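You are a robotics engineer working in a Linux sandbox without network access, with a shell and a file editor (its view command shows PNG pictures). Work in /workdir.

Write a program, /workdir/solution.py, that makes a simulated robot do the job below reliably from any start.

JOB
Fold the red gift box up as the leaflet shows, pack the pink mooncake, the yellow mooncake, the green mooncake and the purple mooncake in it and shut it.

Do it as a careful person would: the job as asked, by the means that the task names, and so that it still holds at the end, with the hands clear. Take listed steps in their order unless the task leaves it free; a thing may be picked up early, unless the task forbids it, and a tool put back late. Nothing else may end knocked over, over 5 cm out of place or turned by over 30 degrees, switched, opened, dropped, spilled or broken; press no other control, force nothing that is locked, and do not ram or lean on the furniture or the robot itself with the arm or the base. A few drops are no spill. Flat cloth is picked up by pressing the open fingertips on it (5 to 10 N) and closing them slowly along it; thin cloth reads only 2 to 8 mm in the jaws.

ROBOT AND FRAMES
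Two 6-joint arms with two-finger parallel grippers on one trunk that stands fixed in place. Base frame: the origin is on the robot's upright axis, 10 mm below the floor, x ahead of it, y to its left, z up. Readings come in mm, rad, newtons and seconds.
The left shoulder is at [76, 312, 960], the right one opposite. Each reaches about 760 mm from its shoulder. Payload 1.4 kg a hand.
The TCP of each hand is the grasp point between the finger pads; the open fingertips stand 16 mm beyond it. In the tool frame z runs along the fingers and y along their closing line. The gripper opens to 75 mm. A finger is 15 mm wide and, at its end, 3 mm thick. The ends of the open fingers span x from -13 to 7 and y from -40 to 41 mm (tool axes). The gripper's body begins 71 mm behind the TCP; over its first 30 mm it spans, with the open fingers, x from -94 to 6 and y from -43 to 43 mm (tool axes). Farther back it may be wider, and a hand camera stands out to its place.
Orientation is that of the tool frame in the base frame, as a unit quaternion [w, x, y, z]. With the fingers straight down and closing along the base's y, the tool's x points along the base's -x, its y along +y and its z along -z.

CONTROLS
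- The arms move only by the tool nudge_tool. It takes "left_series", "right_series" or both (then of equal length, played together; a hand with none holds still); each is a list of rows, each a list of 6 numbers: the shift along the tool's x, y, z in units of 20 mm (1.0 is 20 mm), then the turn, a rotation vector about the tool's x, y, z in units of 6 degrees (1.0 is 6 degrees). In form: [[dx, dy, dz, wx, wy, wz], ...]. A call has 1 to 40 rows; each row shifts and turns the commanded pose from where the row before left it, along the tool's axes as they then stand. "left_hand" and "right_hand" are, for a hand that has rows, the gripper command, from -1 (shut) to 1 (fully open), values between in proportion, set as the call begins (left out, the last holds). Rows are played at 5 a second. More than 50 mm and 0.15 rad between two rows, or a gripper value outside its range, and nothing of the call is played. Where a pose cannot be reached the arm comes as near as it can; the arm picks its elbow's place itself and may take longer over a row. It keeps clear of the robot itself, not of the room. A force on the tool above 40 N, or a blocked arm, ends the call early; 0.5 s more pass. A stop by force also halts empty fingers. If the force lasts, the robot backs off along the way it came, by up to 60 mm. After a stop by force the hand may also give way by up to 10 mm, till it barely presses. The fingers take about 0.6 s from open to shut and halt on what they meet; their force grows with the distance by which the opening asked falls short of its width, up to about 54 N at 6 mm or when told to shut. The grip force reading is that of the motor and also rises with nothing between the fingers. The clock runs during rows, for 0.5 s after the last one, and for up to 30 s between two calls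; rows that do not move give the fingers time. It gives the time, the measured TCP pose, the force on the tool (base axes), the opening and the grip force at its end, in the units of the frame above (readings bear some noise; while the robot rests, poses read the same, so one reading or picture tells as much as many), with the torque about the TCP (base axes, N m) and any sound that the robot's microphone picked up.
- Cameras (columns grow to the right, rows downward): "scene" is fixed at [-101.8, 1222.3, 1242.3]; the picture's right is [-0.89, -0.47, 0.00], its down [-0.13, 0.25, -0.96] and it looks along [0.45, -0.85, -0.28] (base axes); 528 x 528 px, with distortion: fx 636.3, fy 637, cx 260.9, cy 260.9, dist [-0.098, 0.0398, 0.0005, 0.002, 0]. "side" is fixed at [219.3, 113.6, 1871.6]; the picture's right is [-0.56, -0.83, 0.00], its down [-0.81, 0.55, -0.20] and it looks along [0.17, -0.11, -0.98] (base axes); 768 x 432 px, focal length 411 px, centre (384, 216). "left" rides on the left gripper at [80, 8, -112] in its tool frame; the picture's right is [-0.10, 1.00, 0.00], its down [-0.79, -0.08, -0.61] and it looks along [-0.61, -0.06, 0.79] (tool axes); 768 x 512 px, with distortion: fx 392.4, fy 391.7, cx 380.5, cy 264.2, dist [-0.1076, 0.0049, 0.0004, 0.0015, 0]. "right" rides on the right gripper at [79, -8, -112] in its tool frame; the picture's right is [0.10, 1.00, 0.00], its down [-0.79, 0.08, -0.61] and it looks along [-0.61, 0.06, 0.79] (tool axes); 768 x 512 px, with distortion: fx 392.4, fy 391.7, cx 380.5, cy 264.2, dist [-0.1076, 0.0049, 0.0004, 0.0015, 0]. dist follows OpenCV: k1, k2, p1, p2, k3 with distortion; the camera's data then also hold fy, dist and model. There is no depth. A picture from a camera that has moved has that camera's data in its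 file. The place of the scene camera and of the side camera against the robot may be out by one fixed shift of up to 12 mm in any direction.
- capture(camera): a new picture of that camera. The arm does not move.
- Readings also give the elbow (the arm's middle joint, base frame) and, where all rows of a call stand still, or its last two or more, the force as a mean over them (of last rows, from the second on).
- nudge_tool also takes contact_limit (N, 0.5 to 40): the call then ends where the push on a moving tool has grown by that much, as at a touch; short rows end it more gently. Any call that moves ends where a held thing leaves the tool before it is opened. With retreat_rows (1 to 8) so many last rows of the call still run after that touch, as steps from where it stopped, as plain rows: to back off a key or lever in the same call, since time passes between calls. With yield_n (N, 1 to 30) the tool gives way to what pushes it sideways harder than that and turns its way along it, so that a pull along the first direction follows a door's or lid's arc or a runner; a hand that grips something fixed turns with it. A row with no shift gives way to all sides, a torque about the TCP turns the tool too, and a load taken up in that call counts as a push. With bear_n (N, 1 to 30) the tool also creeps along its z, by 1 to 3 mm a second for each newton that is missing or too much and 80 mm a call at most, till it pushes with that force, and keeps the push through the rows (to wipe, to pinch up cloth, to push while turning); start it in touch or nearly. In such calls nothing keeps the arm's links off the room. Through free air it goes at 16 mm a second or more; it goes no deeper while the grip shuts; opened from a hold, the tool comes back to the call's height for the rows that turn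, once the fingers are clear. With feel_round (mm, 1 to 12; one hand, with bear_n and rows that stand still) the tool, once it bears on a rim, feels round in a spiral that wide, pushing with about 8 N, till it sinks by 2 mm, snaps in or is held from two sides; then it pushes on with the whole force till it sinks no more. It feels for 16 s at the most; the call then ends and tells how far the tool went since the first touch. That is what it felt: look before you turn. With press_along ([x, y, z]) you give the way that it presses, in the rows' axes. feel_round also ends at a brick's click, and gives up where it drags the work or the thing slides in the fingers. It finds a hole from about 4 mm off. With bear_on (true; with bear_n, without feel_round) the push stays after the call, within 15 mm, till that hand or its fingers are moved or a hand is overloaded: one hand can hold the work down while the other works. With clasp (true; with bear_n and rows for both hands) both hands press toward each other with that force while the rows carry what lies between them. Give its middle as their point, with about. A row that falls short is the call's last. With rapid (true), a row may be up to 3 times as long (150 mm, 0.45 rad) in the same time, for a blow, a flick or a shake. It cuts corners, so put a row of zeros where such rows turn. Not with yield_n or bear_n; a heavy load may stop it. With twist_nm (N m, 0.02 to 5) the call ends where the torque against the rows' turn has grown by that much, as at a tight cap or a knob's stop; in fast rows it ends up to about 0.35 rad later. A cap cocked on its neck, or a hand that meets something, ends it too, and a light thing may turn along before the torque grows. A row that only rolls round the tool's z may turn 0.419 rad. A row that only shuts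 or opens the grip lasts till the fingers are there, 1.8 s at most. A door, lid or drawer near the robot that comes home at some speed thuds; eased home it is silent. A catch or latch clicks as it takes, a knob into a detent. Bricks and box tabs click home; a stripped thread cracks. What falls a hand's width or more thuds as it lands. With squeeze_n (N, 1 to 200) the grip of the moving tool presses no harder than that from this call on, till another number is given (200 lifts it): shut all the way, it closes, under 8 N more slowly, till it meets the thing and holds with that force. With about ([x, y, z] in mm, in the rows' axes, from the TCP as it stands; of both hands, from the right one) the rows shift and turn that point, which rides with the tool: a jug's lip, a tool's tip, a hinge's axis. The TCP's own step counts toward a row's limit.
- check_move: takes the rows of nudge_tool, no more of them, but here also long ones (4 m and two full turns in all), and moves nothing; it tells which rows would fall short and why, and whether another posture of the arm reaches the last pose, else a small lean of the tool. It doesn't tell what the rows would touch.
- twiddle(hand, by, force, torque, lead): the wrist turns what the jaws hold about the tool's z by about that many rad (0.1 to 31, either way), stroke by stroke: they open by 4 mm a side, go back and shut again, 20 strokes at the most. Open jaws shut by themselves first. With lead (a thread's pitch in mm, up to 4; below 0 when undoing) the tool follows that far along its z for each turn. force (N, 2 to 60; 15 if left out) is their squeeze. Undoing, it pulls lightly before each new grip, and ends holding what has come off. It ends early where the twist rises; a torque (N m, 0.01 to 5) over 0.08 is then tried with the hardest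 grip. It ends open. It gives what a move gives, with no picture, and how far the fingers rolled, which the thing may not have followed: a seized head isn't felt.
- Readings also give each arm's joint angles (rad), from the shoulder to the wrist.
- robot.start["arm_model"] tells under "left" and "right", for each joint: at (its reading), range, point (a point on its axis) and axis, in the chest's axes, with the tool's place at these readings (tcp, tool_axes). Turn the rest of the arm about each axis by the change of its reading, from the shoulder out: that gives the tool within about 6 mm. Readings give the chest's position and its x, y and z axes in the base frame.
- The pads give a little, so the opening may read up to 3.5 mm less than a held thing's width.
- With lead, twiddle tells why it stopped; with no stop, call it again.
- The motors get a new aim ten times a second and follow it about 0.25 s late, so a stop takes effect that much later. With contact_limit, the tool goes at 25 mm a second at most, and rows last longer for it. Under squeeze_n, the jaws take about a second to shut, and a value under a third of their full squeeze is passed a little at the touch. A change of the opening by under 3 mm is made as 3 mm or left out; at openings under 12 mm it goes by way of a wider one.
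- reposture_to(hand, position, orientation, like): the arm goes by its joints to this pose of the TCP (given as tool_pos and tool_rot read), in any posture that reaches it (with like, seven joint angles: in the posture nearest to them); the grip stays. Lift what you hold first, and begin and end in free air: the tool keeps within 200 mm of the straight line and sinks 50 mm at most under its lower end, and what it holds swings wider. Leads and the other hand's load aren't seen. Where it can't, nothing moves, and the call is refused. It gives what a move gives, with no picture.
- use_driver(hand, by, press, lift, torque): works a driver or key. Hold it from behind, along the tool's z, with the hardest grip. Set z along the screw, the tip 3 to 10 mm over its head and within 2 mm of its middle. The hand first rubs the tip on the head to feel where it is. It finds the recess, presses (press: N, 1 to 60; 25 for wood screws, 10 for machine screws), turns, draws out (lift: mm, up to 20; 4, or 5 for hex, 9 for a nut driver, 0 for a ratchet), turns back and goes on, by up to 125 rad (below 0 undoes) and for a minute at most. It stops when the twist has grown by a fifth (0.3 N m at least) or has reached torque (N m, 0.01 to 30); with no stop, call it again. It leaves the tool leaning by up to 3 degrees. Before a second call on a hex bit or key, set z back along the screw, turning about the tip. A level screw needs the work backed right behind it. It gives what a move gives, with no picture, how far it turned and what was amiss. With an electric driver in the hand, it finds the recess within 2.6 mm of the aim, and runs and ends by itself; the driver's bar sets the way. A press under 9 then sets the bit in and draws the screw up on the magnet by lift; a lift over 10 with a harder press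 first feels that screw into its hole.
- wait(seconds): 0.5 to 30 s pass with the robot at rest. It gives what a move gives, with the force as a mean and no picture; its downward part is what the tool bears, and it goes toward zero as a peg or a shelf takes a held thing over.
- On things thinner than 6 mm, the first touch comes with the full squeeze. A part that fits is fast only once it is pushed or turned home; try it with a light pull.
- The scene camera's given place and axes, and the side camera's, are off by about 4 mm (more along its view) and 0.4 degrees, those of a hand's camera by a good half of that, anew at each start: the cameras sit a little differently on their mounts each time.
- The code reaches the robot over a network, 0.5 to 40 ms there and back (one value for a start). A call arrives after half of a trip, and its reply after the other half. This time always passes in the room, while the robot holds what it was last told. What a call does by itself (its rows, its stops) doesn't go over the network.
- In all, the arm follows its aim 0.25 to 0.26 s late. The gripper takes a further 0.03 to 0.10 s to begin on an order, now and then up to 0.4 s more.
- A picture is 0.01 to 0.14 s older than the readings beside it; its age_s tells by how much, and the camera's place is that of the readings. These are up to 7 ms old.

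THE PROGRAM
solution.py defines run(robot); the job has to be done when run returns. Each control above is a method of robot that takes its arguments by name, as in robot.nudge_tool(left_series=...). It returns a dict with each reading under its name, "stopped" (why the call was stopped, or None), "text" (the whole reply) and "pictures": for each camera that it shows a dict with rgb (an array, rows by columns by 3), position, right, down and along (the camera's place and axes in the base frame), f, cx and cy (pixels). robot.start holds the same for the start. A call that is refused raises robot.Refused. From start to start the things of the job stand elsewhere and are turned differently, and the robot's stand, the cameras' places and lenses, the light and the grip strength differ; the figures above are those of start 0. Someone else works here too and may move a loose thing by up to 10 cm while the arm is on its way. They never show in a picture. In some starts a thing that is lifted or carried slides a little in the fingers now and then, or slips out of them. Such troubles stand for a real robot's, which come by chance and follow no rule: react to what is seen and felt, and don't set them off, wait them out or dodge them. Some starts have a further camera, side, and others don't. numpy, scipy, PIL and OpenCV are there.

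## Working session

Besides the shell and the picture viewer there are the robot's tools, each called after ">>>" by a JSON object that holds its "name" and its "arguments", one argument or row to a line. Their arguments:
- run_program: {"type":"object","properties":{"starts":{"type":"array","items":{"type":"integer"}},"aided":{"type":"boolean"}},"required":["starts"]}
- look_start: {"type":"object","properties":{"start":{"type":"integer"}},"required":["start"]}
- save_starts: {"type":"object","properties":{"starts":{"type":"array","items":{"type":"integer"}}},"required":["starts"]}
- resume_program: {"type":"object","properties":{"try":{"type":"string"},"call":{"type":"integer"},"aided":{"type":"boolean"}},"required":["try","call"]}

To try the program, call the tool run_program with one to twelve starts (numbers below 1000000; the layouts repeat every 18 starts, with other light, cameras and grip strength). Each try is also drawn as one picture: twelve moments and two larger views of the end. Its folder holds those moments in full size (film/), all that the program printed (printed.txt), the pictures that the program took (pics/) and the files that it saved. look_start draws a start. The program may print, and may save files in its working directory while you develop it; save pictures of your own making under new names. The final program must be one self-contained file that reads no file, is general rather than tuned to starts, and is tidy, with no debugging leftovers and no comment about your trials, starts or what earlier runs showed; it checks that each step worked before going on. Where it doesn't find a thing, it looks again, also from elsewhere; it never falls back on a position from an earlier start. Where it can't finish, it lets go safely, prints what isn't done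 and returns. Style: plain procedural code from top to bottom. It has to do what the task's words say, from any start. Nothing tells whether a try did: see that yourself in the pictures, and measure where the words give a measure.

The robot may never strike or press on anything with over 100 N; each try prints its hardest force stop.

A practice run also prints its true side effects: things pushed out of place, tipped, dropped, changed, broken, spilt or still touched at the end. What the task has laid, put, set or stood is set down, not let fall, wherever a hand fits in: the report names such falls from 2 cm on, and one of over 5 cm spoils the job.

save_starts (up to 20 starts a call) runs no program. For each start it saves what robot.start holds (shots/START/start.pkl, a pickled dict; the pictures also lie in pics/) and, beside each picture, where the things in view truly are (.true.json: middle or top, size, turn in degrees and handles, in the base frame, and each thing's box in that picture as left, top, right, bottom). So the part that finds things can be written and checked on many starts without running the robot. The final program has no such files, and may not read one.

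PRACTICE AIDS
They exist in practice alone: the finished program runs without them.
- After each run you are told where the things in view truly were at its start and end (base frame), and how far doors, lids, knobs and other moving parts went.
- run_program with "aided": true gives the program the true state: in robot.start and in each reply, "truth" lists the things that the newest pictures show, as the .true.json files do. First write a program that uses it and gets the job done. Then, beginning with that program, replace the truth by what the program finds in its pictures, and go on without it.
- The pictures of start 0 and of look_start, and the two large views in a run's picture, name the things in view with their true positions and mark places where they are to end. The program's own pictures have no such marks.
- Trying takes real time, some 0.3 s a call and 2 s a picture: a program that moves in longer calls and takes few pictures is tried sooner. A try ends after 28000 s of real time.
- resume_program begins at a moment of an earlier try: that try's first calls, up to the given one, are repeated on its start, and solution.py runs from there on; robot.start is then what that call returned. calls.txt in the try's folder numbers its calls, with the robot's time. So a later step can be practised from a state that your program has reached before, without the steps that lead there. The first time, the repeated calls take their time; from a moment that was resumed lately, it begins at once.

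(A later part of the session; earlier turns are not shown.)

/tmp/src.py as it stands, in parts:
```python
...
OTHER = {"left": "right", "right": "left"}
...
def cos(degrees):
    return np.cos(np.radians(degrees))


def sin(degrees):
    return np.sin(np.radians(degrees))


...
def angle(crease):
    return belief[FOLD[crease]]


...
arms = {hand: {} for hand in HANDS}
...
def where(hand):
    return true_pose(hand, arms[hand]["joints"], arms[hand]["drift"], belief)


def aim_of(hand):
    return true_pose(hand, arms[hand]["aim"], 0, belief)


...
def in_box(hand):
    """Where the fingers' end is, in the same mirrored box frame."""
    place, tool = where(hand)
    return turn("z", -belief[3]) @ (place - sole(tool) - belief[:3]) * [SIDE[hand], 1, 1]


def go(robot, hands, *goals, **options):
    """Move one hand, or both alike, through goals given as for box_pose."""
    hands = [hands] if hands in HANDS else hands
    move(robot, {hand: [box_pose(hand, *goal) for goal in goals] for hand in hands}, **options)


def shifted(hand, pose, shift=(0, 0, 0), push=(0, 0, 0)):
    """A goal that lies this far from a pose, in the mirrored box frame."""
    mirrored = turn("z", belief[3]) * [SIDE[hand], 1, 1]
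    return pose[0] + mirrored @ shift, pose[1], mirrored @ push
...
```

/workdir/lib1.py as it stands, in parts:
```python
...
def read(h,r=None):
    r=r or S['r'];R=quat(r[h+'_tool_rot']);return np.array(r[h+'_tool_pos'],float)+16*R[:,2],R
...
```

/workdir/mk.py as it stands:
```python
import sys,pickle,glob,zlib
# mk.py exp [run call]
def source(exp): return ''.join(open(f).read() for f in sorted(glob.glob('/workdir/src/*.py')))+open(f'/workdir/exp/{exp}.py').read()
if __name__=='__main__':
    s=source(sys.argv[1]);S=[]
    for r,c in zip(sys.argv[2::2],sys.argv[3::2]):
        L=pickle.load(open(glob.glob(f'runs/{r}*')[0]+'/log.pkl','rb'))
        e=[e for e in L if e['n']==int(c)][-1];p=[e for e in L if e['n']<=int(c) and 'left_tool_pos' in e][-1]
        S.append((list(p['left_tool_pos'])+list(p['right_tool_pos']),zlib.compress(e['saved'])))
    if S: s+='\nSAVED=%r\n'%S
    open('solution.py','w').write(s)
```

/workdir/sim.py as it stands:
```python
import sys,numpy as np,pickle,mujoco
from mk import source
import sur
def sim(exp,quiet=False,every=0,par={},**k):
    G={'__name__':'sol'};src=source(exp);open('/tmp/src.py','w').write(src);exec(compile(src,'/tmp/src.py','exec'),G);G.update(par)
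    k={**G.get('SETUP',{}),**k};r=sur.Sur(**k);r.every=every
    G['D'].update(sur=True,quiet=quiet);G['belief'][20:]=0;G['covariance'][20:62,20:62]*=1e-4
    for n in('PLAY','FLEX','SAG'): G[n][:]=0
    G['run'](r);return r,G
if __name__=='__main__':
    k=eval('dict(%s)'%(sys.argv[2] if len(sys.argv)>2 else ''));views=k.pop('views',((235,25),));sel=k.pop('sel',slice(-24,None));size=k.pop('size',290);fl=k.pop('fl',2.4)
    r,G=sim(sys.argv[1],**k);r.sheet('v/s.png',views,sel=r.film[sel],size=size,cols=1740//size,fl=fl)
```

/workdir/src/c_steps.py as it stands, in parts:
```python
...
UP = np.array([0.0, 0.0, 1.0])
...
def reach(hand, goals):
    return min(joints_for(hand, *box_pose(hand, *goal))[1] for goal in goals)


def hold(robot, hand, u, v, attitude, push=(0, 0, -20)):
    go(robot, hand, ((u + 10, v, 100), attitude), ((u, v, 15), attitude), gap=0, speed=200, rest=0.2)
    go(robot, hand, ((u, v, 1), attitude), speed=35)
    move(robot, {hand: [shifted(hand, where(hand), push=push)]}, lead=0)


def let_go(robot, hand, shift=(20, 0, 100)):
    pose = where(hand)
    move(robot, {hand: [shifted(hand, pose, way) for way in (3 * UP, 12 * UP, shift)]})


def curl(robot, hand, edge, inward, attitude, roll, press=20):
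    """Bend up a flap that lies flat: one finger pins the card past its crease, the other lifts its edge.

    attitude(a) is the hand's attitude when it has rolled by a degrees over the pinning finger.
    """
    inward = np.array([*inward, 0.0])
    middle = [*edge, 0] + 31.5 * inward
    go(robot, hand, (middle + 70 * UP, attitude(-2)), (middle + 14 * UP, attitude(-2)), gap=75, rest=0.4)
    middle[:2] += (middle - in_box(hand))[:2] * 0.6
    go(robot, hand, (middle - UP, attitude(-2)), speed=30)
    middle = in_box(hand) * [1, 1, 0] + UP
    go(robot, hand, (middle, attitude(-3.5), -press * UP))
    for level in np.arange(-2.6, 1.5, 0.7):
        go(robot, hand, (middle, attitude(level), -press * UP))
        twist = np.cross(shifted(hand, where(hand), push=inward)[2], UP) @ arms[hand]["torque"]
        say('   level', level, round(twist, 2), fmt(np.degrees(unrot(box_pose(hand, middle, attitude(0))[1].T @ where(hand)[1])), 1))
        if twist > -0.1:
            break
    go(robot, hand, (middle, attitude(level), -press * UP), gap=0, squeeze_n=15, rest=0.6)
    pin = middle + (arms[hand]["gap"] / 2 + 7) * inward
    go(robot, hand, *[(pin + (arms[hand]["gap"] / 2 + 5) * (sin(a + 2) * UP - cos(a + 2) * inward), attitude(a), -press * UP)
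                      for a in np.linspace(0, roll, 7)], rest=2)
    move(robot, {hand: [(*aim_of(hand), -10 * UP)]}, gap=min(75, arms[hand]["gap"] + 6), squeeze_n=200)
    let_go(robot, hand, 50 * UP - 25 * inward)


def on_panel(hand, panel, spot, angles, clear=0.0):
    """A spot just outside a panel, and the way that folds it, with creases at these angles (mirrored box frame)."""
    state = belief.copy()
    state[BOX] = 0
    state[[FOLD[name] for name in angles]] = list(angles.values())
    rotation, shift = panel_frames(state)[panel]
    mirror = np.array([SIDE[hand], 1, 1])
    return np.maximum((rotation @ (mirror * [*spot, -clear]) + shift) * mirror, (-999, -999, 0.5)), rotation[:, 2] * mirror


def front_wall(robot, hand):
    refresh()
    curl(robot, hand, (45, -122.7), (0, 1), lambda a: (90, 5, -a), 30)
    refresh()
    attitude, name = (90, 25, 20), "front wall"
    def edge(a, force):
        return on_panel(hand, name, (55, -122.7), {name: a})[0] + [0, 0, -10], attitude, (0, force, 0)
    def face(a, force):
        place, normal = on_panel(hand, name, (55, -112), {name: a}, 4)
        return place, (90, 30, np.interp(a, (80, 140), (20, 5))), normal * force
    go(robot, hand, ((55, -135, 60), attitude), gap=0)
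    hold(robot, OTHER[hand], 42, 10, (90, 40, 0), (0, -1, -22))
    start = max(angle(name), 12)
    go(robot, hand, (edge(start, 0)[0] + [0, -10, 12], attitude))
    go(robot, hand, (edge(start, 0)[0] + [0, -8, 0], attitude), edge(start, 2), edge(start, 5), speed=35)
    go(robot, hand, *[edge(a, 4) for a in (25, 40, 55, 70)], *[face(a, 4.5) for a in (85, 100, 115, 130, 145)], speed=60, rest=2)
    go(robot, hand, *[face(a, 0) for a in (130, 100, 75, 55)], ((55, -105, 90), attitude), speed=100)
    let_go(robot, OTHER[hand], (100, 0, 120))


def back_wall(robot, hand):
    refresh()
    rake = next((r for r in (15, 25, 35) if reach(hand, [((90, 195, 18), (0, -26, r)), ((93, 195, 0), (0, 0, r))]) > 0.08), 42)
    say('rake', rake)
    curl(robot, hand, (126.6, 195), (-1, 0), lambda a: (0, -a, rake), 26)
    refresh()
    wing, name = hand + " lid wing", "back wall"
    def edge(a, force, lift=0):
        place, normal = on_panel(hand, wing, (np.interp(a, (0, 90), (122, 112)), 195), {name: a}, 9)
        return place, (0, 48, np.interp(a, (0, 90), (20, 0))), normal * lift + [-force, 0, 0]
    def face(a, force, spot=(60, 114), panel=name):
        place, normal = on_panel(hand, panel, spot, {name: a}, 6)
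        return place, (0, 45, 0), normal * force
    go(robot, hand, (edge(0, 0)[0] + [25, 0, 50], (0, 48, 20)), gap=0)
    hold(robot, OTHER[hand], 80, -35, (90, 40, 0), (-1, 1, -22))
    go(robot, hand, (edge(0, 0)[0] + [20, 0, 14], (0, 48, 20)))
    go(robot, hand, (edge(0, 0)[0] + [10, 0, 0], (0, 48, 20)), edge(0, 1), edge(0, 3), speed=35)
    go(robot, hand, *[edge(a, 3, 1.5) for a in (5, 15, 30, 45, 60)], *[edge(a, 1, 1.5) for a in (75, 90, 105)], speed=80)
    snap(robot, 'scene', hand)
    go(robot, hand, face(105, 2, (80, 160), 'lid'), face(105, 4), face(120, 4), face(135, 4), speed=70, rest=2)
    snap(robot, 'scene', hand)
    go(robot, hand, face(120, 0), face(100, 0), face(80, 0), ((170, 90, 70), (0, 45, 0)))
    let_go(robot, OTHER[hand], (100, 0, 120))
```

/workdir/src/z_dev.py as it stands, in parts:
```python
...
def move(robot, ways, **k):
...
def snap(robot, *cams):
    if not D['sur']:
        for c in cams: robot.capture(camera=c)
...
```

>>> {"name": "resume_program", "arguments": {
  "try": "014_start6",
  "call": 39,
  "aided": true
}}

```text
start 6: the program ran to its end; ended at 114 s after 40 calls; force stops 0; side effects: none; picture: runs/025_start6/film.png
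truly, at the start (base frame, mm): red gift box middle [415.0, -82.0, 733.0], turned -81.0 degrees; pink mooncake middle [655.0, -297.0, 744.0], turned 113.0 degrees; red gift box inside top [419.0, -81.0, 735.0], turned -81.0 degrees; yellow mooncake middle [468.0, -390.0, 744.0], turned 42.0 degrees; green mooncake middle [372.0, 247.0, 744.0], turned 126.0 degrees; purple mooncake middle [613.0, 218.0, 744.0], turned -167.0 degrees; red gift box left inner wall middle [386.0, 97.0, 733.0], turned to 0.0 degrees (shut 90.0, open 0.0); red gift box left front ear middle [306.0, 15.0, 733.0], turned to -0.0 degrees (shut 90.0, open 0.0); red gift box left wall top middle [391.0, 66.0, 733.0], turned to 0.0 degrees (shut 90.0, open 0.0); red gift box left outer wall middle [396.0, 34.0, 733.0], turned to 0.0 degrees (shut 90.0, open 0.0); red gift box front wall middle [323.0, -97.0, 733.0], turned to 0.0 degrees (shut 90.0, open 0.0); red gift box right front ear middle [343.0, -209.0, 733.0], turned to -0.0 degrees (shut 90.0, open 0.0); red gift box left back ear middle [487.0, 45.0, 733.0], turned to 0.0 degrees (shut 90.0, open 0.0); red gift box right outer wall middle [434.0, -198.0, 733.0], turned to 0.0 degrees (shut 90.0, open 0.0); red gift box right wall top middle [439.0, -230.0, 733.0], turned to 0.0 degrees (shut 90.0, open 0.0); red gift box right inner wall middle [444.0, -261.0, 733.0], turned to 0.0 degrees (shut 90.0, open 0.0)
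truly, at the end (base frame, mm): red gift box middle [415.0, -81.0, 734.0], turned -80.0 degrees; pink mooncake middle [655.0, -297.0, 744.0], turned 113.0 degrees; red gift box inside top [419.0, -80.0, 735.0], turned -80.0 degrees; yellow mooncake middle [468.0, -390.0, 744.0], turned 42.0 degrees; green mooncake middle [372.0, 247.0, 744.0], turned 126.0 degrees; purple mooncake middle [613.0, 218.0, 744.0], turned -167.0 degrees; red gift box right front ear middle [345.0, -209.0, 737.0], turned to 0.0 degrees (shut 90.0, open 0.0); red gift box front wall middle [324.0, -98.0, 737.0], turned to 7.7 degrees (shut 90.0, open 0.0); red gift box left wall top middle [388.0, 66.0, 734.0], turned to -0.0 degrees (shut 90.0, open 0.0); red gift box left inner wall middle [383.0, 98.0, 734.0], turned to -0.0 degrees (shut 90.0, open 0.0); red gift box left outer wall middle [394.0, 34.0, 734.0], turned to 0.1 degrees (shut 90.0, open 0.0); red gift box left back ear middle [485.0, 47.0, 734.0], turned to 0.0 degrees (shut 90.0, open 0.0); red gift box right outer wall middle [436.0, -197.0, 734.0], turned to 0.1 degrees (shut 90.0, open 0.0); red gift box left front ear middle [305.0, 14.0, 737.0], turned to 0.0 degrees (shut 90.0, open 0.0); red gift box right wall top middle [441.0, -229.0, 734.0], turned to -0.0 degrees (shut 90.0, open 0.0); red gift box right inner wall middle [447.0, -260.0, 734.0], turned to -0.0 degrees (shut 90.0, open 0.0)
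truly, parts that move: red gift box left inner wall turns from 90 (shut) to 0 (open) degrees: 0 at the start, 0 to 0 on the way, -0 at the end; red gift box left front ear turns from 90 (shut) to 0 (open) degrees: -0 at the start, -0 to -0 on the way, 0 at the end; red gift box left wall top turns from 90 (shut) to 0 (open) degrees: 0 at the start, 0 to 0 on the way, -0 at the end; red gift box left outer wall turns from 90 (shut) to 0 (open) degrees: 0 at the start, 0 to 0.1 on the way, 0.1 at the end; red gift box front wall turns from 90 (shut) to 0 (open) degrees: 0 at the start, 0 to 18.8 on the way, 7.7 at the end; red gift box right front ear turns from 90 (shut) to 0 (open) degrees: -0 at the start, -0 to -0 on the way, 0 at the end; red gift box left back ear turns from 90 (shut) to 0 (open) degrees: 0 at the start, 0 to 0 on the way, 0 at the end; red gift box right outer wall turns from 90 (shut) to 0 (open) degrees: 0 at the start, 0 to 0.1 on the way, 0.1 at the end
```

>>> {"name": "resume_program", "arguments": {
  "try": "014_start2",
  "call": 39,
  "aided": true
}}

```text
start 2: the program ran to its end; ended at 115 s after 45 calls; force stops 0; side effects: none; picture: runs/026_start2/film.png
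truly, at the start (base frame, mm): red gift box middle [308.0, 19.0, 747.0], turned -83.0 degrees; pink mooncake middle [507.0, -232.0, 758.0], turned -104.0 degrees; red gift box inside top [312.0, 19.0, 749.0], turned -83.0 degrees; yellow mooncake middle [612.0, -121.0, 758.0], turned -147.0 degrees; green mooncake middle [393.0, 332.0, 758.0], turned -173.0 degrees; purple mooncake middle [520.0, 343.0, 758.0], turned 131.0 degrees; red gift box right wall top middle [326.0, -130.0, 747.0], turned to 0.0 degrees (shut 90.0, open 0.0); red gift box right outer wall middle [322.0, -98.0, 747.0], turned to 0.0 degrees (shut 90.0, open 0.0); red gift box right inner wall middle [330.0, -161.0, 747.0], turned to 0.0 degrees (shut 90.0, open 0.0); red gift box left inner wall middle [285.0, 199.0, 747.0], turned to 0.0 degrees (shut 90.0, open 0.0); red gift box left wall top middle [289.0, 168.0, 747.0], turned to 0.0 degrees (shut 90.0, open 0.0); red gift box right front ear middle [231.0, -105.0, 747.0], turned to -0.0 degrees (shut 90.0, open 0.0); red gift box left back ear middle [385.0, 143.0, 747.0], turned to 0.0 degrees (shut 90.0, open 0.0); red gift box left outer wall middle [293.0, 136.0, 747.0], turned to 0.0 degrees (shut 90.0, open 0.0); red gift box right back ear middle [413.0, -82.0, 747.0], turned to 0.0 degrees (shut 90.0, open 0.0); red gift box front wall middle [216.0, 7.0, 747.0], turned to 0.0 degrees (shut 90.0, open 0.0)
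truly, at the end (base frame, mm): red gift box middle [309.0, 19.0, 747.0], turned -84.0 degrees; pink mooncake middle [507.0, -232.0, 758.0], turned -104.0 degrees; red gift box inside top [313.0, 19.0, 749.0], turned -84.0 degrees; yellow mooncake middle [612.0, -121.0, 758.0], turned -147.0 degrees; green mooncake middle [393.0, 332.0, 758.0], turned -173.0 degrees; purple mooncake middle [520.0, 343.0, 758.0], turned 131.0 degrees; red gift box left back ear middle [390.0, 141.0, 747.0], turned to 0.1 degrees (shut 90.0, open 0.0); red gift box left inner wall middle [292.0, 200.0, 748.0], turned to 0.0 degrees (shut 90.0, open 0.0); red gift box left wall top middle [295.0, 168.0, 748.0], turned to 0.0 degrees (shut 90.0, open 0.0); red gift box left outer wall middle [298.0, 136.0, 748.0], turned to 0.3 degrees (shut 90.0, open 0.0); red gift box right inner wall middle [327.0, -162.0, 748.0], turned to 0.0 degrees (shut 90.0, open 0.0); red gift box right wall top middle [324.0, -130.0, 748.0], turned to 0.0 degrees (shut 90.0, open 0.0); red gift box right outer wall middle [321.0, -98.0, 748.0], turned to 0.4 degrees (shut 90.0, open 0.0); red gift box left lid wing middle [485.0, 135.0, 752.0], turned to 11.2 degrees (shut 90.0, open 0.0); red gift box right front ear middle [229.0, -103.0, 748.0], turned to 0.4 degrees (shut 90.0, open 0.0); red gift box right back ear middle [412.0, -85.0, 748.0], turned to 0.4 degrees (shut 90.0, open 0.0)
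truly, parts that move: red gift box right wall top turns from 90 (shut) to 0 (open) degrees: 0 at the start, 0 to 0 on the way, 0 at the end; red gift box right outer wall turns from 90 (shut) to 0 (open) degrees: 0 at the start, 0 to 5.3 on the way, 0.4 at the end; red gift box right inner wall turns from 90 (shut) to 0 (open) degrees: 0 at the start, 0 to 0 on the way, 0 at the end; red gift box left inner wall turns from 90 (shut) to 0 (open) degrees: 0 at the start, 0 to 0 on the way, 0 at the end; red gift box left wall top turns from 90 (shut) to 0 (open) degrees: 0 at the start, 0 to 0 on the way, 0 at the end; red gift box right front ear turns from 90 (shut) to 0 (open) degrees: -0 at the start, -0 to 5 on the way, 0.4 at the end; red gift box left back ear turns from 90 (shut) to 0 (open) degrees: 0 at the start, 0 to 0.1 on the way, 0.1 at the end; red gift box left outer wall turns from 90 (shut) to 0 (open) degrees: 0 at the start, 0 to 0.3 on the way, 0.3 at the end
```

```bash
cd /workdir && ./o 025; ./o 026
```

```text
== runs/025_start6
40 move r(45 -91 70)e(-1 0 -2)F(1 -2 0) GM=372,247,744/126 PM=613,218,744/-167 PM=655,-297,744/113 RGB=415,-82,733/-81 YM=468,-390,744/42 
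41 move r(45 -91 14)e(-1 -2 -2)F(0 1 1)  
42 curl r(45 -90 -1)e(-1 -3 5)F(-1 -3 7)  
43 curl r(45 -93 1)e(1 -2 2)F(-1 2 18) RGB=415,-82,734/-81 
44 curl r(45 -93 1)e(0 1 2)F(-2 0 22)  
   level -2.6 -0.72 (2.3 0.6 0.0)
45 curl r(45 -93 1)e(0 1 2)F(0 -4 24) RGB=415,-82,733/-81 
   level -1.9000000000000001 0.42 (2.0 0.5 0.0)
46 curl r(45 -93 1)e(0 3 2)F(0 -5 22)g64.1/12 RGB=413,-82,734/-81 
47 move r(45 -91 2)e(0 2 2)F(-2 -6 21)g64.1/12 FW=1 
48 move r(45 -91 6)e(0 2 0)F(-2 -6 22)g63.9/11 FW=7 
49 move r(45 -90 9)e(-1 3 -1)F(-1 -5 19)g63.6/9 FW=12 RGB=413,-82,733/-81 
50 move r(45 -90 12)e(-1 3 -1)F(-1 -5 21)g62.1/9 FW=19 
51 move r(45 -89 15)e(-2 4 -6)F(0 -3 17)g41.9/0 FW=4 RGB=414,-82,734/-81 
52 move r(45 -87 18)e(-2 13 -13)F(0 -3 14)g19.9/0 RGB=413,-82,734/-81 
53 move r(45 -86 21)e(-4 20 -21)F(1 -1 13) RGB=412,-82,734/-81 
54 curl r(45 -86 21)e(-2 16 -18)F(0 -2 5)g5.8/0 RGB=413,-82,734/-81 
55 let_go r(42 -95 53)e(-3 0 1)F(0 2 0)g6.0/0 FW=5 
56 front_w r(55 -135 60)e(4 -9 -3)F(1 1 -2)  
57 hold l(42 10 15)e(5 1 -2)F(0 1 1)  
58 hold l(42 10 1)e(1 1 3)F(0 0 3) RGB=413,-82,733/-81 
59 hold l(43 11 4)e(4 -9 -7)F(-3 4 18)  
60 front_w r(55 -132 15)e(6 -15 -5)F(-1 1 1)  
61 move r(55 -130 3)e(4 -7 -1)F(1 -4 8)  
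62 move r(55 -122 3)e(3 -12 0)F(3 -12 19)  
63 move r(55 -122 3)e(3 -11 0)F(2 -12 15)  
64 move r(55 -117 16)e(-2 16 9)F(-1 -1 -2) FW=8 RGB=415,-81,733/-80 
65 move r(55 -109 29)e(-8 37 22)F(0 -1 -1)  
66 move r(55 -98 39)e(-8 37 23)F(-1 0 -1)  
67 move r(55 -84 46)e(-5 37 20)F(0 -1 0)  
68 move r(55 -72 49)e(0 40 23)F(-1 -2 1)  
69 move r(55 -60 49)e(-1 36 17)F(0 -3 1)  
70 move r(55 -48 46)e(1 34 13)F(0 -1 0)  
71 move r(55 -36 41)e(4 27 7)F(-1 -2 1)  
72 move r(55 -27 32)e(4 14 -1)F(1 -2 1)  
73 move r(55 -36 41)e(1 -2 -1)F(1 2 0)  
74 move r(55 -60 49)e(0 -7 0)F(1 2 -1)  
75 move r(55 -80 47)e(0 -6 -1)F(-1 0 -1)  
76 move r(55 -95 38)e(1 -4 0)F(1 1 -2)  
77 move r(55 -105 90)e(-3 10 6)F(1 -1 -1)  
78 let_go l(149 3 117)e(-5 9 3)F(-2 2 0) RGB=415,-81,734/-80 
END t=0 FW=8 GM=372,247,744/126 PM=613,218,744/-167 PM=655,-297,744/113 RGB=415,-81,734/-80 YM=468,-390,744/42
== runs/026_start2
rake 15
40 move l(95 195 70)e(-1 -1 1)F(1 -2 0) GM=393,332,758/-173 PM=507,-232,758/-104 PM=520,343,758/131 RGB=308,19,747/-83 YM=612,-121,758/-147 
41 move l(95 195 14)e(-1 -3 -2)F(0 0 1)  
42 curl l(95 197 -1)e(1 -3 0)F(-1 -1 1)  
43 curl l(97 193 1)e(3 -4 -8)F(-4 3 16)  
44 curl l(97 193 1)e(2 -2 -6)F(0 0 18)  
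   level -2.6 -0.04 (1.8 0.5 1.0)
45 curl l(97 193 1)e(1 -3 -7)F(2 0 17)g67.0/10 RGB=308,21,747/-83 
46 move l(95 193 2)e(2 -3 -7)F(3 1 18)g67.0/9 LLW=1 
47 move l(94 193 5)e(2 -3 -8)F(3 0 18)g66.0/11 LLW=7 
48 move l(94 193 8)e(1 -2 -9)F(3 0 18)g65.6/9 LLW=12 
49 move l(93 193 11)e(1 -2 -9)F(3 1 17)g64.2/9 LLW=18 
50 move l(93 193 14)e(2 -1 -11)F(3 1 16)g58.4/8 LLW=24 
51 move l(91 193 16)e(7 -1 -13)F(3 3 15)g47.8/6 LLW=26 
52 move l(90 193 19)e(8 -1 -15)F(4 1 16)g45.2/12 LLW=29 
53 curl l(90 193 19)e(10 -1 -12)F(4 0 6)g50.8/0 LLW=10 RGB=307,20,747/-83 
54 let_go l(125 193 58)e(3 0 -1)F(-1 3 0)g51.2/0  
55 back_wa l(148 195 50)e(4 -5 -8)F(1 -1 0)  
56 hold r(80 -35 15)e(3 -1 -3)F(1 1 2)  
57 hold r(80 -35 1)e(1 1 2)F(2 -1 6)  
58 hold r(81 -34 3)e(2 -4 -3)F(-1 1 17) RGB=308,21,747/-83 
59 back_wa l(143 195 14)e(0 -5 -3)F(1 0 1)  
60 move l(133 195 0)e(0 -2 0)F(0 -1 1)  
61 move l(123 195 0)e(2 -1 0)F(2 -1 1) RGB=308,20,747/-83 
62 move l(123 195 0)e(-2 -1 0)F(3 -1 2) LLW=12 RGB=309,20,747/-84 
63 move l(122 194 11)e(-4 2 -1)F(3 -1 -3) BW=1 LLW=18 RBE=1 RFE=1 RGB=310,20,749/-84t1 ROW=1 
64 move l(121 191 34)e(-7 4 4)F(1 0 -2) BW=4 L=2 LLW=20 RBE=5 RFE=5 RGB=310,19,755/-84t5 ROW=5 
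65 move l(120 178 65)e(-11 -3 5)F(0 0 -1) BW=0 L=0 LLW=11 RBE=0 RFE=0 RGB=310,20,747/-84 ROW=0 
66 move l(118 158 92)e(-11 -5 6)F(0 0 -2)  
67 move l(116 132 113)e(-10 -8 5)F(0 2 0)  
68 move l(115 100 127)e(-5 -9 2)F(-1 2 -1)  
69 move l(113 67 132)e(-2 -9 0)F(1 2 0)  
70 move l(113 33 129)e(-2 -9 0)F(0 3 0)  
73 move l(80 45 96)e(1 -15 -3)F(1 -2 1)  
74 move l(60 57 51)e(4 -28 -6)F(1 -1 1)  
75 move l(60 44 48)e(7 -30 -11)F(1 1 -2)  
76 move l(60 33 41)e(8 -23 -11)F(0 2 -1)  
79 move l(60 44 48)e(0 -1 -4)F(0 0 0)  
80 move l(60 61 52)e(0 2 0)F(0 -2 0)  
81 move l(60 78 49)e(-1 1 -1)F(0 -2 1)  
82 move l(170 90 70)e(2 2 -2)F(0 -3 1)  
83 let_go r(183 -38 121)e(-2 9 1)F(-1 0 0) RGB=309,19,747/-84 
END t=0 GM=393,332,758/-173 LLW=11 PM=507,-232,758/-104 PM=520,343,758/131 RGB=309,19,747/-84 YM=612,-121,758/-147
```

```bash
cd /workdir && python3 - <<'E'
s=open('src/c_steps.py').read()
a=s.index("def curl(");b=s.index("def on_panel")
s=s[:a]+'''def curl(robot, hand, edge, inward, length, attitude, roll):
    """Bend up a flap that lies flat: one finger pins the card past its crease, the other lifts its edge.

    attitude(a) is the hand's attitude when it has rolled by a degrees over the pinning finger.
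    """
    inward, gap = np.array([*inward, 0.0]), min(75, length + 19)
    middle = [*edge, 0] + (gap / 2 - 6) * inward
    go(robot, hand, (middle + 70 * UP, attitude(-2)), (middle + 14 * UP, attitude(-2)), gap=gap, rest=0.4)
    middle[:2] += (middle - in_box(hand))[:2] * 0.8
    go(robot, hand, (middle - UP, attitude(-2)), speed=30)
    middle = in_box(hand) * [1, 1, 0] + UP
    go(robot, hand, (middle, attitude(-3.5), -22 * UP))
    for level in np.arange(-2.6, 1.5, 0.7):
        go(robot, hand, (middle, attitude(level), -22 * UP))
        twist = np.cross(shifted(hand, where(hand), push=inward)[2], UP) @ arms[hand]["torque"]
        if twist > -0.1:
            break
    go(robot, hand, (middle, attitude(level), -22 * UP), gap=0, squeeze_n=12, rest=0.6)
    span = arms[hand]["gap"] / 2 + 4
    pin = middle + (gap / 2 + 4) * inward
    go(robot, hand, *[(pin + span * (sin(a + 2) * UP - cos(a + 2) * inward), attitude(a), (5 * inward - 6 * UP) * min(a / 10, 1) - 22 * UP)
                      for a in np.linspace(0, roll, 8)], rest=2)
    move(robot, {hand: [(*aim_of(hand), -10 * UP)]}, gap=min(75, arms[hand]["gap"] + 6), squeeze_n=200)
    let_go(robot, hand, 50 * UP - 25 * inward)


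'''+s[b:]
s=s.replace("(0, 1), lambda a: (90, 5, -a), 30)","(0, 1), 58.7, lambda a: (90, 5, -a), 42)").replace("(-1, 0), lambda a: (0, -a, rake), 26)","(-1, 0), 49, lambda a: (0, -a, rake), 40)")
s=s.replace("reach(hand, [((90, 195, 18), (0, -26, r))","reach(hand, [((88, 195, 24), (0, -40, r))")
a=s.index("    wing, name = hand");
s=s[:a]+'''    wing, name = hand + " lid wing", "back wall"
    if angle(wing) < 15: return
    def under(a, force, spot=(90, 190)):
        place, normal = on_panel(hand, wing, spot, {name: a}, 7)
        return place, (0, 53, np.interp(a, (0, 90), (15, 0))), on_panel(hand, name, spot, {name: a})[1] * force + [-1, 0, 0]
    go(robot, hand, ((160, 190, 60), (0, 53, 15)), gap=0)
    hold(robot, OTHER[hand], 50, -25, (90, 42, 10), (0, 0, -24))
    go(robot, hand, ((150, 190, 14), (0, 53, 15)), rest=.4)
    go(robot, hand, ((135, 190, 3), (0, 53, 15)), ((100, 190, 3), (0, 53, 15), (-1, 0, 0)), speed=35)
    go(robot, hand, *[under(a, 2) for a in (3, 8, 15, 30, 45, 60, 75)], *[under(a, 2.5, (75, 165)) for a in (90, 105)], speed=80)
    snap(robot, 'scene', hand)
    go(robot, hand, *[under(a, 3, (70, 145)) for a in (115, 130, 145)], speed=70, rest=2)
    snap(robot, 'scene', hand)
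    go(robot, hand, *[under(a, 0, (70, 145)) for a in (120, 95, 70)], ((170, 110, 90), (0, 45, 0)))
    let_go(robot, OTHER[hand], (100, 0, 120))
'''
s=s.replace('''    attitude, name = (90, 25, 20), "front wall"
''','''    attitude, name = (90, 25, 20), "front wall"
    if angle(name) < 12: return
''')
s=s.replace("edge(start, 2), edge(start, 5), speed=35)","edge(start, 2), speed=35)").replace("for a in (25, 40, 55, 70)]","for a in (40, 55, 70)]").replace("go(robot, hand, (edge(start, 0)[0] + [0, -10, 12], attitude))","go(robot, hand, (edge(start, 0)[0] + [0, -10, 12], attitude), rest=.4)")
open('src/c_steps.py','w').write(s)
E
python3 mk.py h1 014_start2 39 014_start6 39; python3 sim.py h1 "pose=(308,19,-83),sel=slice(-12,None),stiff=1.3" | cut -c1-170| tail -24
```

```text
20 hold r(50 -25 15)e(2 -1 -2)F(0 0 1)  
21 hold r(50 -25 1)e(1 -1 3)F(2 -3 5) RGB=309,19,741/-83 Rf+0~B
22 hold r(51 -26 4)e(0 0 0)F(1 -1 27) RGB=309,18,741/-83 Rf+0~B Rf-0~B
23 back_wa l(150 190 14)e(0 -2 -1)F(0 0 1) FW=1 Rf+0~B Rf-0~B
24 move l(135 190 3)e(0 -1 -1)F(0 1 1) RGB=309,17,741/-83 Rf+0~B Rf-0~B
25 move l(100 190 3)e(2 -1 -1)F(2 0 0) LLW=34 RGB=308,16,741/-83 Rf+0~B Rf-0~B Lf-0~LLW Lf-1~LLW Lf-2~LLW
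26 move l(92 190 5)e(2 2 1)F(1 0 0) LLW=40 RBE=1 RGB=310,15,741/-84 Rf+0~B Rf-0~B Lf-1~LLW Lf-2~LLW
27 move l(92 189 16)e(-1 -1 5)F(2 -1 -1) BW=7 LLW=44 RBE=0 Rf+0~B Rf-0~B Lf-1~LLW
28 move l(92 186 31)e(-1 -3 5)F(1 0 -1) BW=11 FW=0 L=2 LLW=45 RGB=311,15,741/-85 Rf+0~B Rf-0~B Lf-1~LLW
29 move l(92 174 62)e(-3 -4 4)F(2 0 -1) BW=23 L=7 LLW=46 RGB=312,13,741/-86 Rf+0~B Rf-0~B Lf-1~LLW Lf-0~LLW
30 move l(92 155 89)e(-2 -4 2)F(1 1 -1) BW=37 FW=1 L=12 LLW=41 RGB=314,12,741/-87 Rf+0~B Rf-0~B Lf-0~LLW Lf-1~LLW
31 move l(92 129 109)e(-1 -5 0)F(2 1 -2) BW=51 L=15 LLW=42 RGB=315,12,741/-88 Rf+0~B Rf-0~B Lf-0~LLW Lf-1~LLW
32 move l(92 99 122)e(0 -5 -2)F(1 1 -2) BW=64 L=16 LLW=48 RGB=316,11,741/-88 Rf+0~B Rf-0~B Lf-0~LLW
33 move l(77 71 102)e(2 -8 -1)F(3 1 1) BW=57 L=48 LLW=74 Rf+0~B Rf-0~B Lf-0~LLW
34 move l(77 45 101)e(3 -6 -4)F(2 1 0) BW=72 L=44 LLW=75 Rf+0~B Rf-0~B Lf-0~LLW
35 move l(73 38 78)e(3 -11 -4)F(2 0 0) BW=71 L=59 LLW=84 Rf+0~B Rf-0~B Lf-0~LLW Lf+0~LLW Rbody0~L
36 move l(73 19 69)e(3 -15 -6)F(0 1 0) BW=32 L=25 LLW=42 Rf+0~B Rf-0~B Lf-0~LLW Rbody0~L Lf+0~LLW
37 move l(73 3 55)e(4 -13 -8)F(1 0 0) RGB=316,10,741/-89 Rf+0~B Rf-0~B
38 move l(73 31 76)e(-2 1 2)F(-1 0 0) RGB=316,9,741/-89 Rf+0~B Rf-0~B
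39 move l(73 66 83)e(-2 0 1)F(1 0 0)  Rf+0~B Rf-0~B
40 move l(73 100 74)e(-2 -2 1)F(0 0 0)  Rf+0~B Rf-0~B
41 move l(170 110 90)e(-1 1 -1)F(0 1 0) RGB=317,9,741/-89 Rf+0~B Rf-0~B
42 let_go r(155 -24 123)e(0 3 1)F(0 1 0) FW=0 RGB=316,7,741/-89 Rf+0~B Rf-0~B
END t=55 BW=32 L=25 LLW=42 RGB=316,7,741/-89
```

>>> {"name": "resume_program", "arguments": {
  "try": "014_start6",
  "call": 39,
  "aided": true
}}

```text
start 6: the program ran to its end; ended at 79 s after 15 calls; force stops 0; side effects: giftbox is still touched; picture: runs/027_start6/film.png
truly, at the start (base frame, mm): red gift box middle [415.0, -82.0, 733.0], turned -81.0 degrees; pink mooncake middle [655.0, -297.0, 744.0], turned 113.0 degrees; red gift box inside top [419.0, -81.0, 735.0], turned -81.0 degrees; yellow mooncake middle [468.0, -390.0, 744.0], turned 42.0 degrees; green mooncake middle [372.0, 247.0, 744.0], turned 126.0 degrees; purple mooncake middle [613.0, 218.0, 744.0], turned -167.0 degrees; red gift box left inner wall middle [386.0, 97.0, 733.0], turned to 0.0 degrees (shut 90.0, open 0.0); red gift box left front ear middle [306.0, 15.0, 733.0], turned to -0.0 degrees (shut 90.0, open 0.0); red gift box left wall top middle [391.0, 66.0, 733.0], turned to 0.0 degrees (shut 90.0, open 0.0); red gift box left outer wall middle [396.0, 34.0, 733.0], turned to 0.0 degrees (shut 90.0, open 0.0); red gift box front wall middle [323.0, -97.0, 733.0], turned to 0.0 degrees (shut 90.0, open 0.0); red gift box right front ear middle [343.0, -209.0, 733.0], turned to -0.0 degrees (shut 90.0, open 0.0); red gift box left back ear middle [487.0, 45.0, 733.0], turned to 0.0 degrees (shut 90.0, open 0.0); red gift box right outer wall middle [434.0, -198.0, 733.0], turned to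 0.0 degrees (shut 90.0, open 0.0); red gift box right wall top middle [439.0, -230.0, 733.0], turned to 0.0 degrees (shut 90.0, open 0.0); red gift box right inner wall middle [444.0, -261.0, 733.0], turned to 0.0 degrees (shut 90.0, open 0.0)
truly, at the end (base frame, mm): red gift box middle [425.0, -79.0, 734.0], turned -80.0 degrees; pink mooncake middle [655.0, -297.0, 744.0], turned 113.0 degrees; red gift box inside top [429.0, -78.0, 735.0], turned -80.0 degrees; yellow mooncake middle [468.0, -390.0, 744.0], turned 42.0 degrees; green mooncake middle [372.0, 247.0, 744.0], turned 126.0 degrees; purple mooncake middle [613.0, 218.0, 744.0], turned -167.0 degrees; red gift box front wall middle [333.0, -95.0, 734.0], turned to 0.1 degrees (shut 90.0, open 0.0); red gift box right front ear middle [353.0, -206.0, 734.0], turned to 0.0 degrees (shut 90.0, open 0.0); red gift box right outer wall middle [444.0, -195.0, 734.0], turned to 0.0 degrees (shut 90.0, open 0.0); red gift box right wall top middle [450.0, -227.0, 734.0], turned to -0.0 degrees (shut 90.0, open 0.0); red gift box right inner wall middle [455.0, -258.0, 734.0], turned to -0.0 degrees (shut 90.0, open 0.0); red gift box back wall middle [516.0, -63.0, 734.0], turned to -0.0 degrees (shut 90.0, open 0.0); red gift box right back ear middle [534.0, -175.0, 734.0], turned to 0.0 degrees (shut 90.0, open 0.0); red gift box left front ear middle [315.0, 17.0, 734.0], turned to 0.0 degrees (shut 90.0, open 0.0); red gift box left outer wall middle [405.0, 37.0, 734.0], turned to 0.2 degrees (shut 90.0, open 0.0); red gift box left wall top middle [399.0, 69.0, 734.0], turned to 0.0 degrees (shut 90.0, open 0.0)
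truly, parts that move: red gift box left inner wall turns from 90 (shut) to 0 (open) degrees: 0 at the start, 0 to 0 on the way, 0 at the end; red gift box left front ear turns from 90 (shut) to 0 (open) degrees: -0 at the start, -0 to -0 on the way, 0 at the end; red gift box left wall top turns from 90 (shut) to 0 (open) degrees: 0 at the start, 0 to 0 on the way, 0 at the end; red gift box left outer wall turns from 90 (shut) to 0 (open) degrees: 0 at the start, 0 to 0.2 on the way, 0.2 at the end; red gift box front wall turns from 90 (shut) to 0 (open) degrees: 0 at the start, 0 to 9.2 on the way, 0.1 at the end; red gift box right front ear turns from 90 (shut) to 0 (open) degrees: -0 at the start, -0 to -0 on the way, 0 at the end; red gift box left back ear turns from 90 (shut) to 0 (open) degrees: 0 at the start, 0 to 0 on the way, 0 at the end; red gift box right outer wall turns from 90 (shut) to 0 (open) degrees: 0 at the start, 0 to 0 on the way, 0 at the end
```

>>> {"name": "resume_program", "arguments": {
  "try": "014_start2",
  "call": 39,
  "aided": true
}}

```text
start 2: the program ran to its end; ended at 116 s after 45 calls; force stops 0; side effects: none; picture: runs/028_start2/film.png
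truly, at the start (base frame, mm): red gift box middle [308.0, 19.0, 747.0], turned -83.0 degrees; pink mooncake middle [507.0, -232.0, 758.0], turned -104.0 degrees; red gift box inside top [312.0, 19.0, 749.0], turned -83.0 degrees; yellow mooncake middle [612.0, -121.0, 758.0], turned -147.0 degrees; green mooncake middle [393.0, 332.0, 758.0], turned -173.0 degrees; purple mooncake middle [520.0, 343.0, 758.0], turned 131.0 degrees; red gift box right wall top middle [326.0, -130.0, 747.0], turned to 0.0 degrees (shut 90.0, open 0.0); red gift box right outer wall middle [322.0, -98.0, 747.0], turned to 0.0 degrees (shut 90.0, open 0.0); red gift box right inner wall middle [330.0, -161.0, 747.0], turned to 0.0 degrees (shut 90.0, open 0.0); red gift box left inner wall middle [285.0, 199.0, 747.0], turned to 0.0 degrees (shut 90.0, open 0.0); red gift box left wall top middle [289.0, 168.0, 747.0], turned to 0.0 degrees (shut 90.0, open 0.0); red gift box right front ear middle [231.0, -105.0, 747.0], turned to -0.0 degrees (shut 90.0, open 0.0); red gift box left back ear middle [385.0, 143.0, 747.0], turned to 0.0 degrees (shut 90.0, open 0.0); red gift box left outer wall middle [293.0, 136.0, 747.0], turned to 0.0 degrees (shut 90.0, open 0.0); red gift box right back ear middle [413.0, -82.0, 747.0], turned to 0.0 degrees (shut 90.0, open 0.0); red gift box front wall middle [216.0, 7.0, 747.0], turned to 0.0 degrees (shut 90.0, open 0.0)
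truly, at the end (base frame, mm): red gift box middle [309.0, 20.0, 747.0], turned -84.0 degrees; pink mooncake middle [507.0, -232.0, 758.0], turned -104.0 degrees; red gift box inside top [313.0, 21.0, 749.0], turned -84.0 degrees; yellow mooncake middle [612.0, -121.0, 758.0], turned -147.0 degrees; green mooncake middle [393.0, 332.0, 758.0], turned -173.0 degrees; purple mooncake middle [520.0, 343.0, 758.0], turned 131.0 degrees; red gift box left lid wing middle [409.0, 128.0, 860.0], turned to 26.2 degrees (shut 90.0, open 0.0); red gift box left back ear middle [373.0, 142.0, 772.0], turned to 0.1 degrees (shut 90.0, open 0.0); red gift box right wall top middle [326.0, -129.0, 747.0], turned to -0.0 degrees (shut 90.0, open 0.0); red gift box right inner wall middle [330.0, -160.0, 747.0], turned to -0.0 degrees (shut 90.0, open 0.0); red gift box right outer wall middle [322.0, -96.0, 747.0], turned to 0.0 degrees (shut 90.0, open 0.0); red gift box left inner wall middle [289.0, 201.0, 747.0], turned to -0.0 degrees (shut 90.0, open 0.0); red gift box left wall top middle [293.0, 169.0, 747.0], turned to -0.0 degrees (shut 90.0, open 0.0); red gift box right front ear middle [231.0, -103.0, 747.0], turned to 0.0 degrees (shut 90.0, open 0.0); red gift box right back ear middle [398.0, -84.0, 772.0], turned to 0.0 degrees (shut 90.0, open 0.0); red gift box left outer wall middle [296.0, 137.0, 747.0], turned to 0.0 degrees (shut 90.0, open 0.0)
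truly, parts that move: red gift box right wall top turns from 90 (shut) to 0 (open) degrees: 0 at the start, 0 to 0 on the way, -0 at the end; red gift box right outer wall turns from 90 (shut) to 0 (open) degrees: 0 at the start, 0 to 0 on the way, 0 at the end; red gift box right inner wall turns from 90 (shut) to 0 (open) degrees: 0 at the start, 0 to 0 on the way, -0 at the end; red gift box left inner wall turns from 90 (shut) to 0 (open) degrees: 0 at the start, 0 to 0 on the way, -0 at the end; red gift box left wall top turns from 90 (shut) to 0 (open) degrees: 0 at the start, 0 to 0 on the way, -0 at the end; red gift box right front ear turns from 90 (shut) to 0 (open) degrees: -0 at the start, -0 to -0 on the way, 0 at the end; red gift box left back ear turns from 90 (shut) to 0 (open) degrees: 0 at the start, 0 to 0.1 on the way, 0.1 at the end; red gift box left outer wall turns from 90 (shut) to 0 (open) degrees: 0 at the start, 0 to 0 on the way, 0 at the end
```

```bash
cd /workdir && ./o 027; ./o 028
```

```text
== runs/027_start6
40 move r(45 -91 70)e(-1 0 -2)F(1 -2 0) GM=372,247,744/126 PM=613,218,744/-167 PM=655,-297,744/113 RGB=415,-82,733/-81 YM=468,-390,744/42 
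41 move r(45 -91 14)e(0 -3 -2)F(0 1 1)  
42 curl r(45 -89 -1)e(0 -4 5)F(0 -5 8) RGB=415,-82,734/-81 
43 curl r(46 -93 1)e(1 -3 2)F(-1 2 20)  
44 curl r(46 -93 1)e(0 1 2)F(-2 -1 24)  
45 curl r(46 -93 1)e(0 1 2)F(0 -3 25)  
46 curl r(46 -93 1)e(1 3 2)F(-1 -3 24)g64.0/8 RGB=413,-82,734/-81 
47 move r(46 -88 2)e(0 -2 1)F(-1 -6 25)g63.9/8 FW=2 
48 move r(46 -87 6)e(-1 0 1)F(-2 -10 30)g63.5/12 FW=9 
49 move r(46 -87 10)e(-2 8 -2)F(0 -11 28)g60.2/0 FW=0 RGB=420,-81,734/-81 
50 move r(46 -86 13)e(-3 21 -7)F(-1 -10 26)g43.2/0 RGB=424,-79,733/-80 
51 move r(46 -84 17)e(-3 29 -12)F(0 -9 25)g26.3/0 RGB=425,-79,734/-80 
52 move r(46 -82 20)e(-4 36 -19)F(0 -7 22)g8.2/0  
53 move r(46 -79 23)e(-4 38 -25)F(0 -7 25)LIM-0.00  
54 move r(44 -44 -1)e(0 0 0)F(-2 -1 4)LIM-0.21  
UNFINISHED stopped in row 5 (right hand): the arm was blocked (hand on something outside); the commanded pose is now the measured one
END t=79 GM=372,247,744/126 PM=613,218,744/-167 PM=655,-297,744/113 RGB=425,-79,734/-80 YM=468,-390,744/42
== runs/028_start2
rake 25
40 move l(99 195 70)e(1 -4 0)F(1 -2 0)g67.8/0 GM=393,332,758/-173 PM=507,-232,758/-104 PM=520,343,758/131 RGB=308,19,747/-83 YM=612,-121,758/-147 
41 move l(99 195 14)e(1 -3 -3)F(0 0 1)g67.8/0  
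42 curl l(98 198 -1)e(-1 0 2)F(1 -2 1)g67.8/0  
43 curl l(97 197 1)e(4 -9 -9)F(-4 4 17)g67.4/0  
44 curl l(97 197 1)e(3 -5 -7)F(-1 1 20)g67.4/0  
45 curl l(97 197 1)e(2 -5 -7)F(1 0 21)g64.0/8 RGB=308,20,747/-83 
46 move l(95 197 2)e(3 -5 -8)F(3 1 20)g64.0/8 LLW=1 
47 move l(95 197 6)e(0 -6 -10)F(6 1 23)g63.6/15 LLW=7 
48 move l(94 197 9)e(-3 -5 -11)F(8 1 26)g63.2/13 LLW=13 
49 move l(93 197 13)e(-4 -4 -12)F(8 2 26)g62.8/10 LLW=21 
50 move l(92 197 16)e(-5 -3 -12)F(7 3 26)g61.4/12 LLW=30 
51 move l(90 197 19)e(-5 -3 -14)F(8 1 27)g60.6/8 LLW=36 
52 move l(88 197 22)e(-6 -2 -15)F(7 1 26)g58.8/9 LLW=45 
53 move l(86 197 25)e(-7 -2 -17)F(7 1 26)g57.2/8 LLW=52 
54 curl l(86 197 25)e(-2 0 -10)F(2 1 6)g62.8/0 LLW=24 
55 let_go l(109 196 65)e(0 1 -1)F(-2 2 0)g63.2/0  
56 back_wa l(160 190 60)e(5 -2 -7)F(0 1 0)  
57 hold r(50 -25 15)e(3 -3 -4)F(1 0 2)  
58 hold r(50 -25 1)e(0 0 2)F(2 0 5) RGB=309,22,747/-83 
59 hold r(50 -25 2)e(3 -8 -6)F(-2 1 20) RGB=310,22,747/-83 
60 back_wa l(150 190 14)e(0 -3 -1)F(0 0 0)  
61 move l(135 190 3)e(1 -3 0)F(1 0 2)  
62 move l(100 190 3)e(2 -2 0)F(2 0 1) LLW=37 
63 move l(92 190 7)e(2 -2 -1)F(2 -2 -2) LLW=46 RGB=311,22,747/-83 
64 move l(92 189 18)e(0 -3 -3)F(1 -1 -2) BW=4 LLW=48 
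65 move l(92 186 33)e(0 -4 -5)F(1 -1 -3) BW=9 L=3 RGB=311,21,747/-84 
66 move l(92 174 63)e(3 -1 -8)F(1 0 -4) BW=20 L=7 LLW=47 RGB=312,21,747/-84 
67 move l(92 154 90)e(4 -1 -8)F(1 4 -3) BW=36 
68 move l(92 128 110)e(5 -1 -9)F(2 4 -2) BW=52 
69 move l(92 98 123)e(6 -2 -9)F(1 4 -3) BW=68 
70 move l(78 71 102)e(1 -7 0)F(0 1 0) BW=93 LLW=27 
71 move l(78 45 101)e(0 -8 1)F(1 4 0) BW=107 LLW=26 
74 move l(74 38 79)e(-1 -4 5)F(1 2 3) BW=116 L=1 
75 move l(74 19 69)e(-2 13 9)F(2 6 3) BW=118 L=-3 
76 move l(74 3 55)e(-6 29 13)F(2 7 7) BW=123 L=-10 
79 move l(74 32 76)e(-3 10 2)F(0 1 -2) BW=113 L=1 RGB=311,21,747/-83 
80 move l(74 66 83)e(-3 5 2)F(-1 -1 -1) BW=92 L=2 
81 move l(74 100 74)e(-3 -2 3)F(0 -1 2) BW=75 
82 move l(170 110 90)e(-2 5 1)F(-1 -2 1) BW=63 
83 let_go r(155 -34 116)e(-4 11 5)F(-1 -1 -1) RGB=309,20,747/-84 
END t=0 BW=63 GM=393,332,758/-173 L=2 LLW=26 PM=507,-232,758/-104 PM=520,343,758/131 RGB=309,20,747/-84 YM=612,-121,758/-147
```

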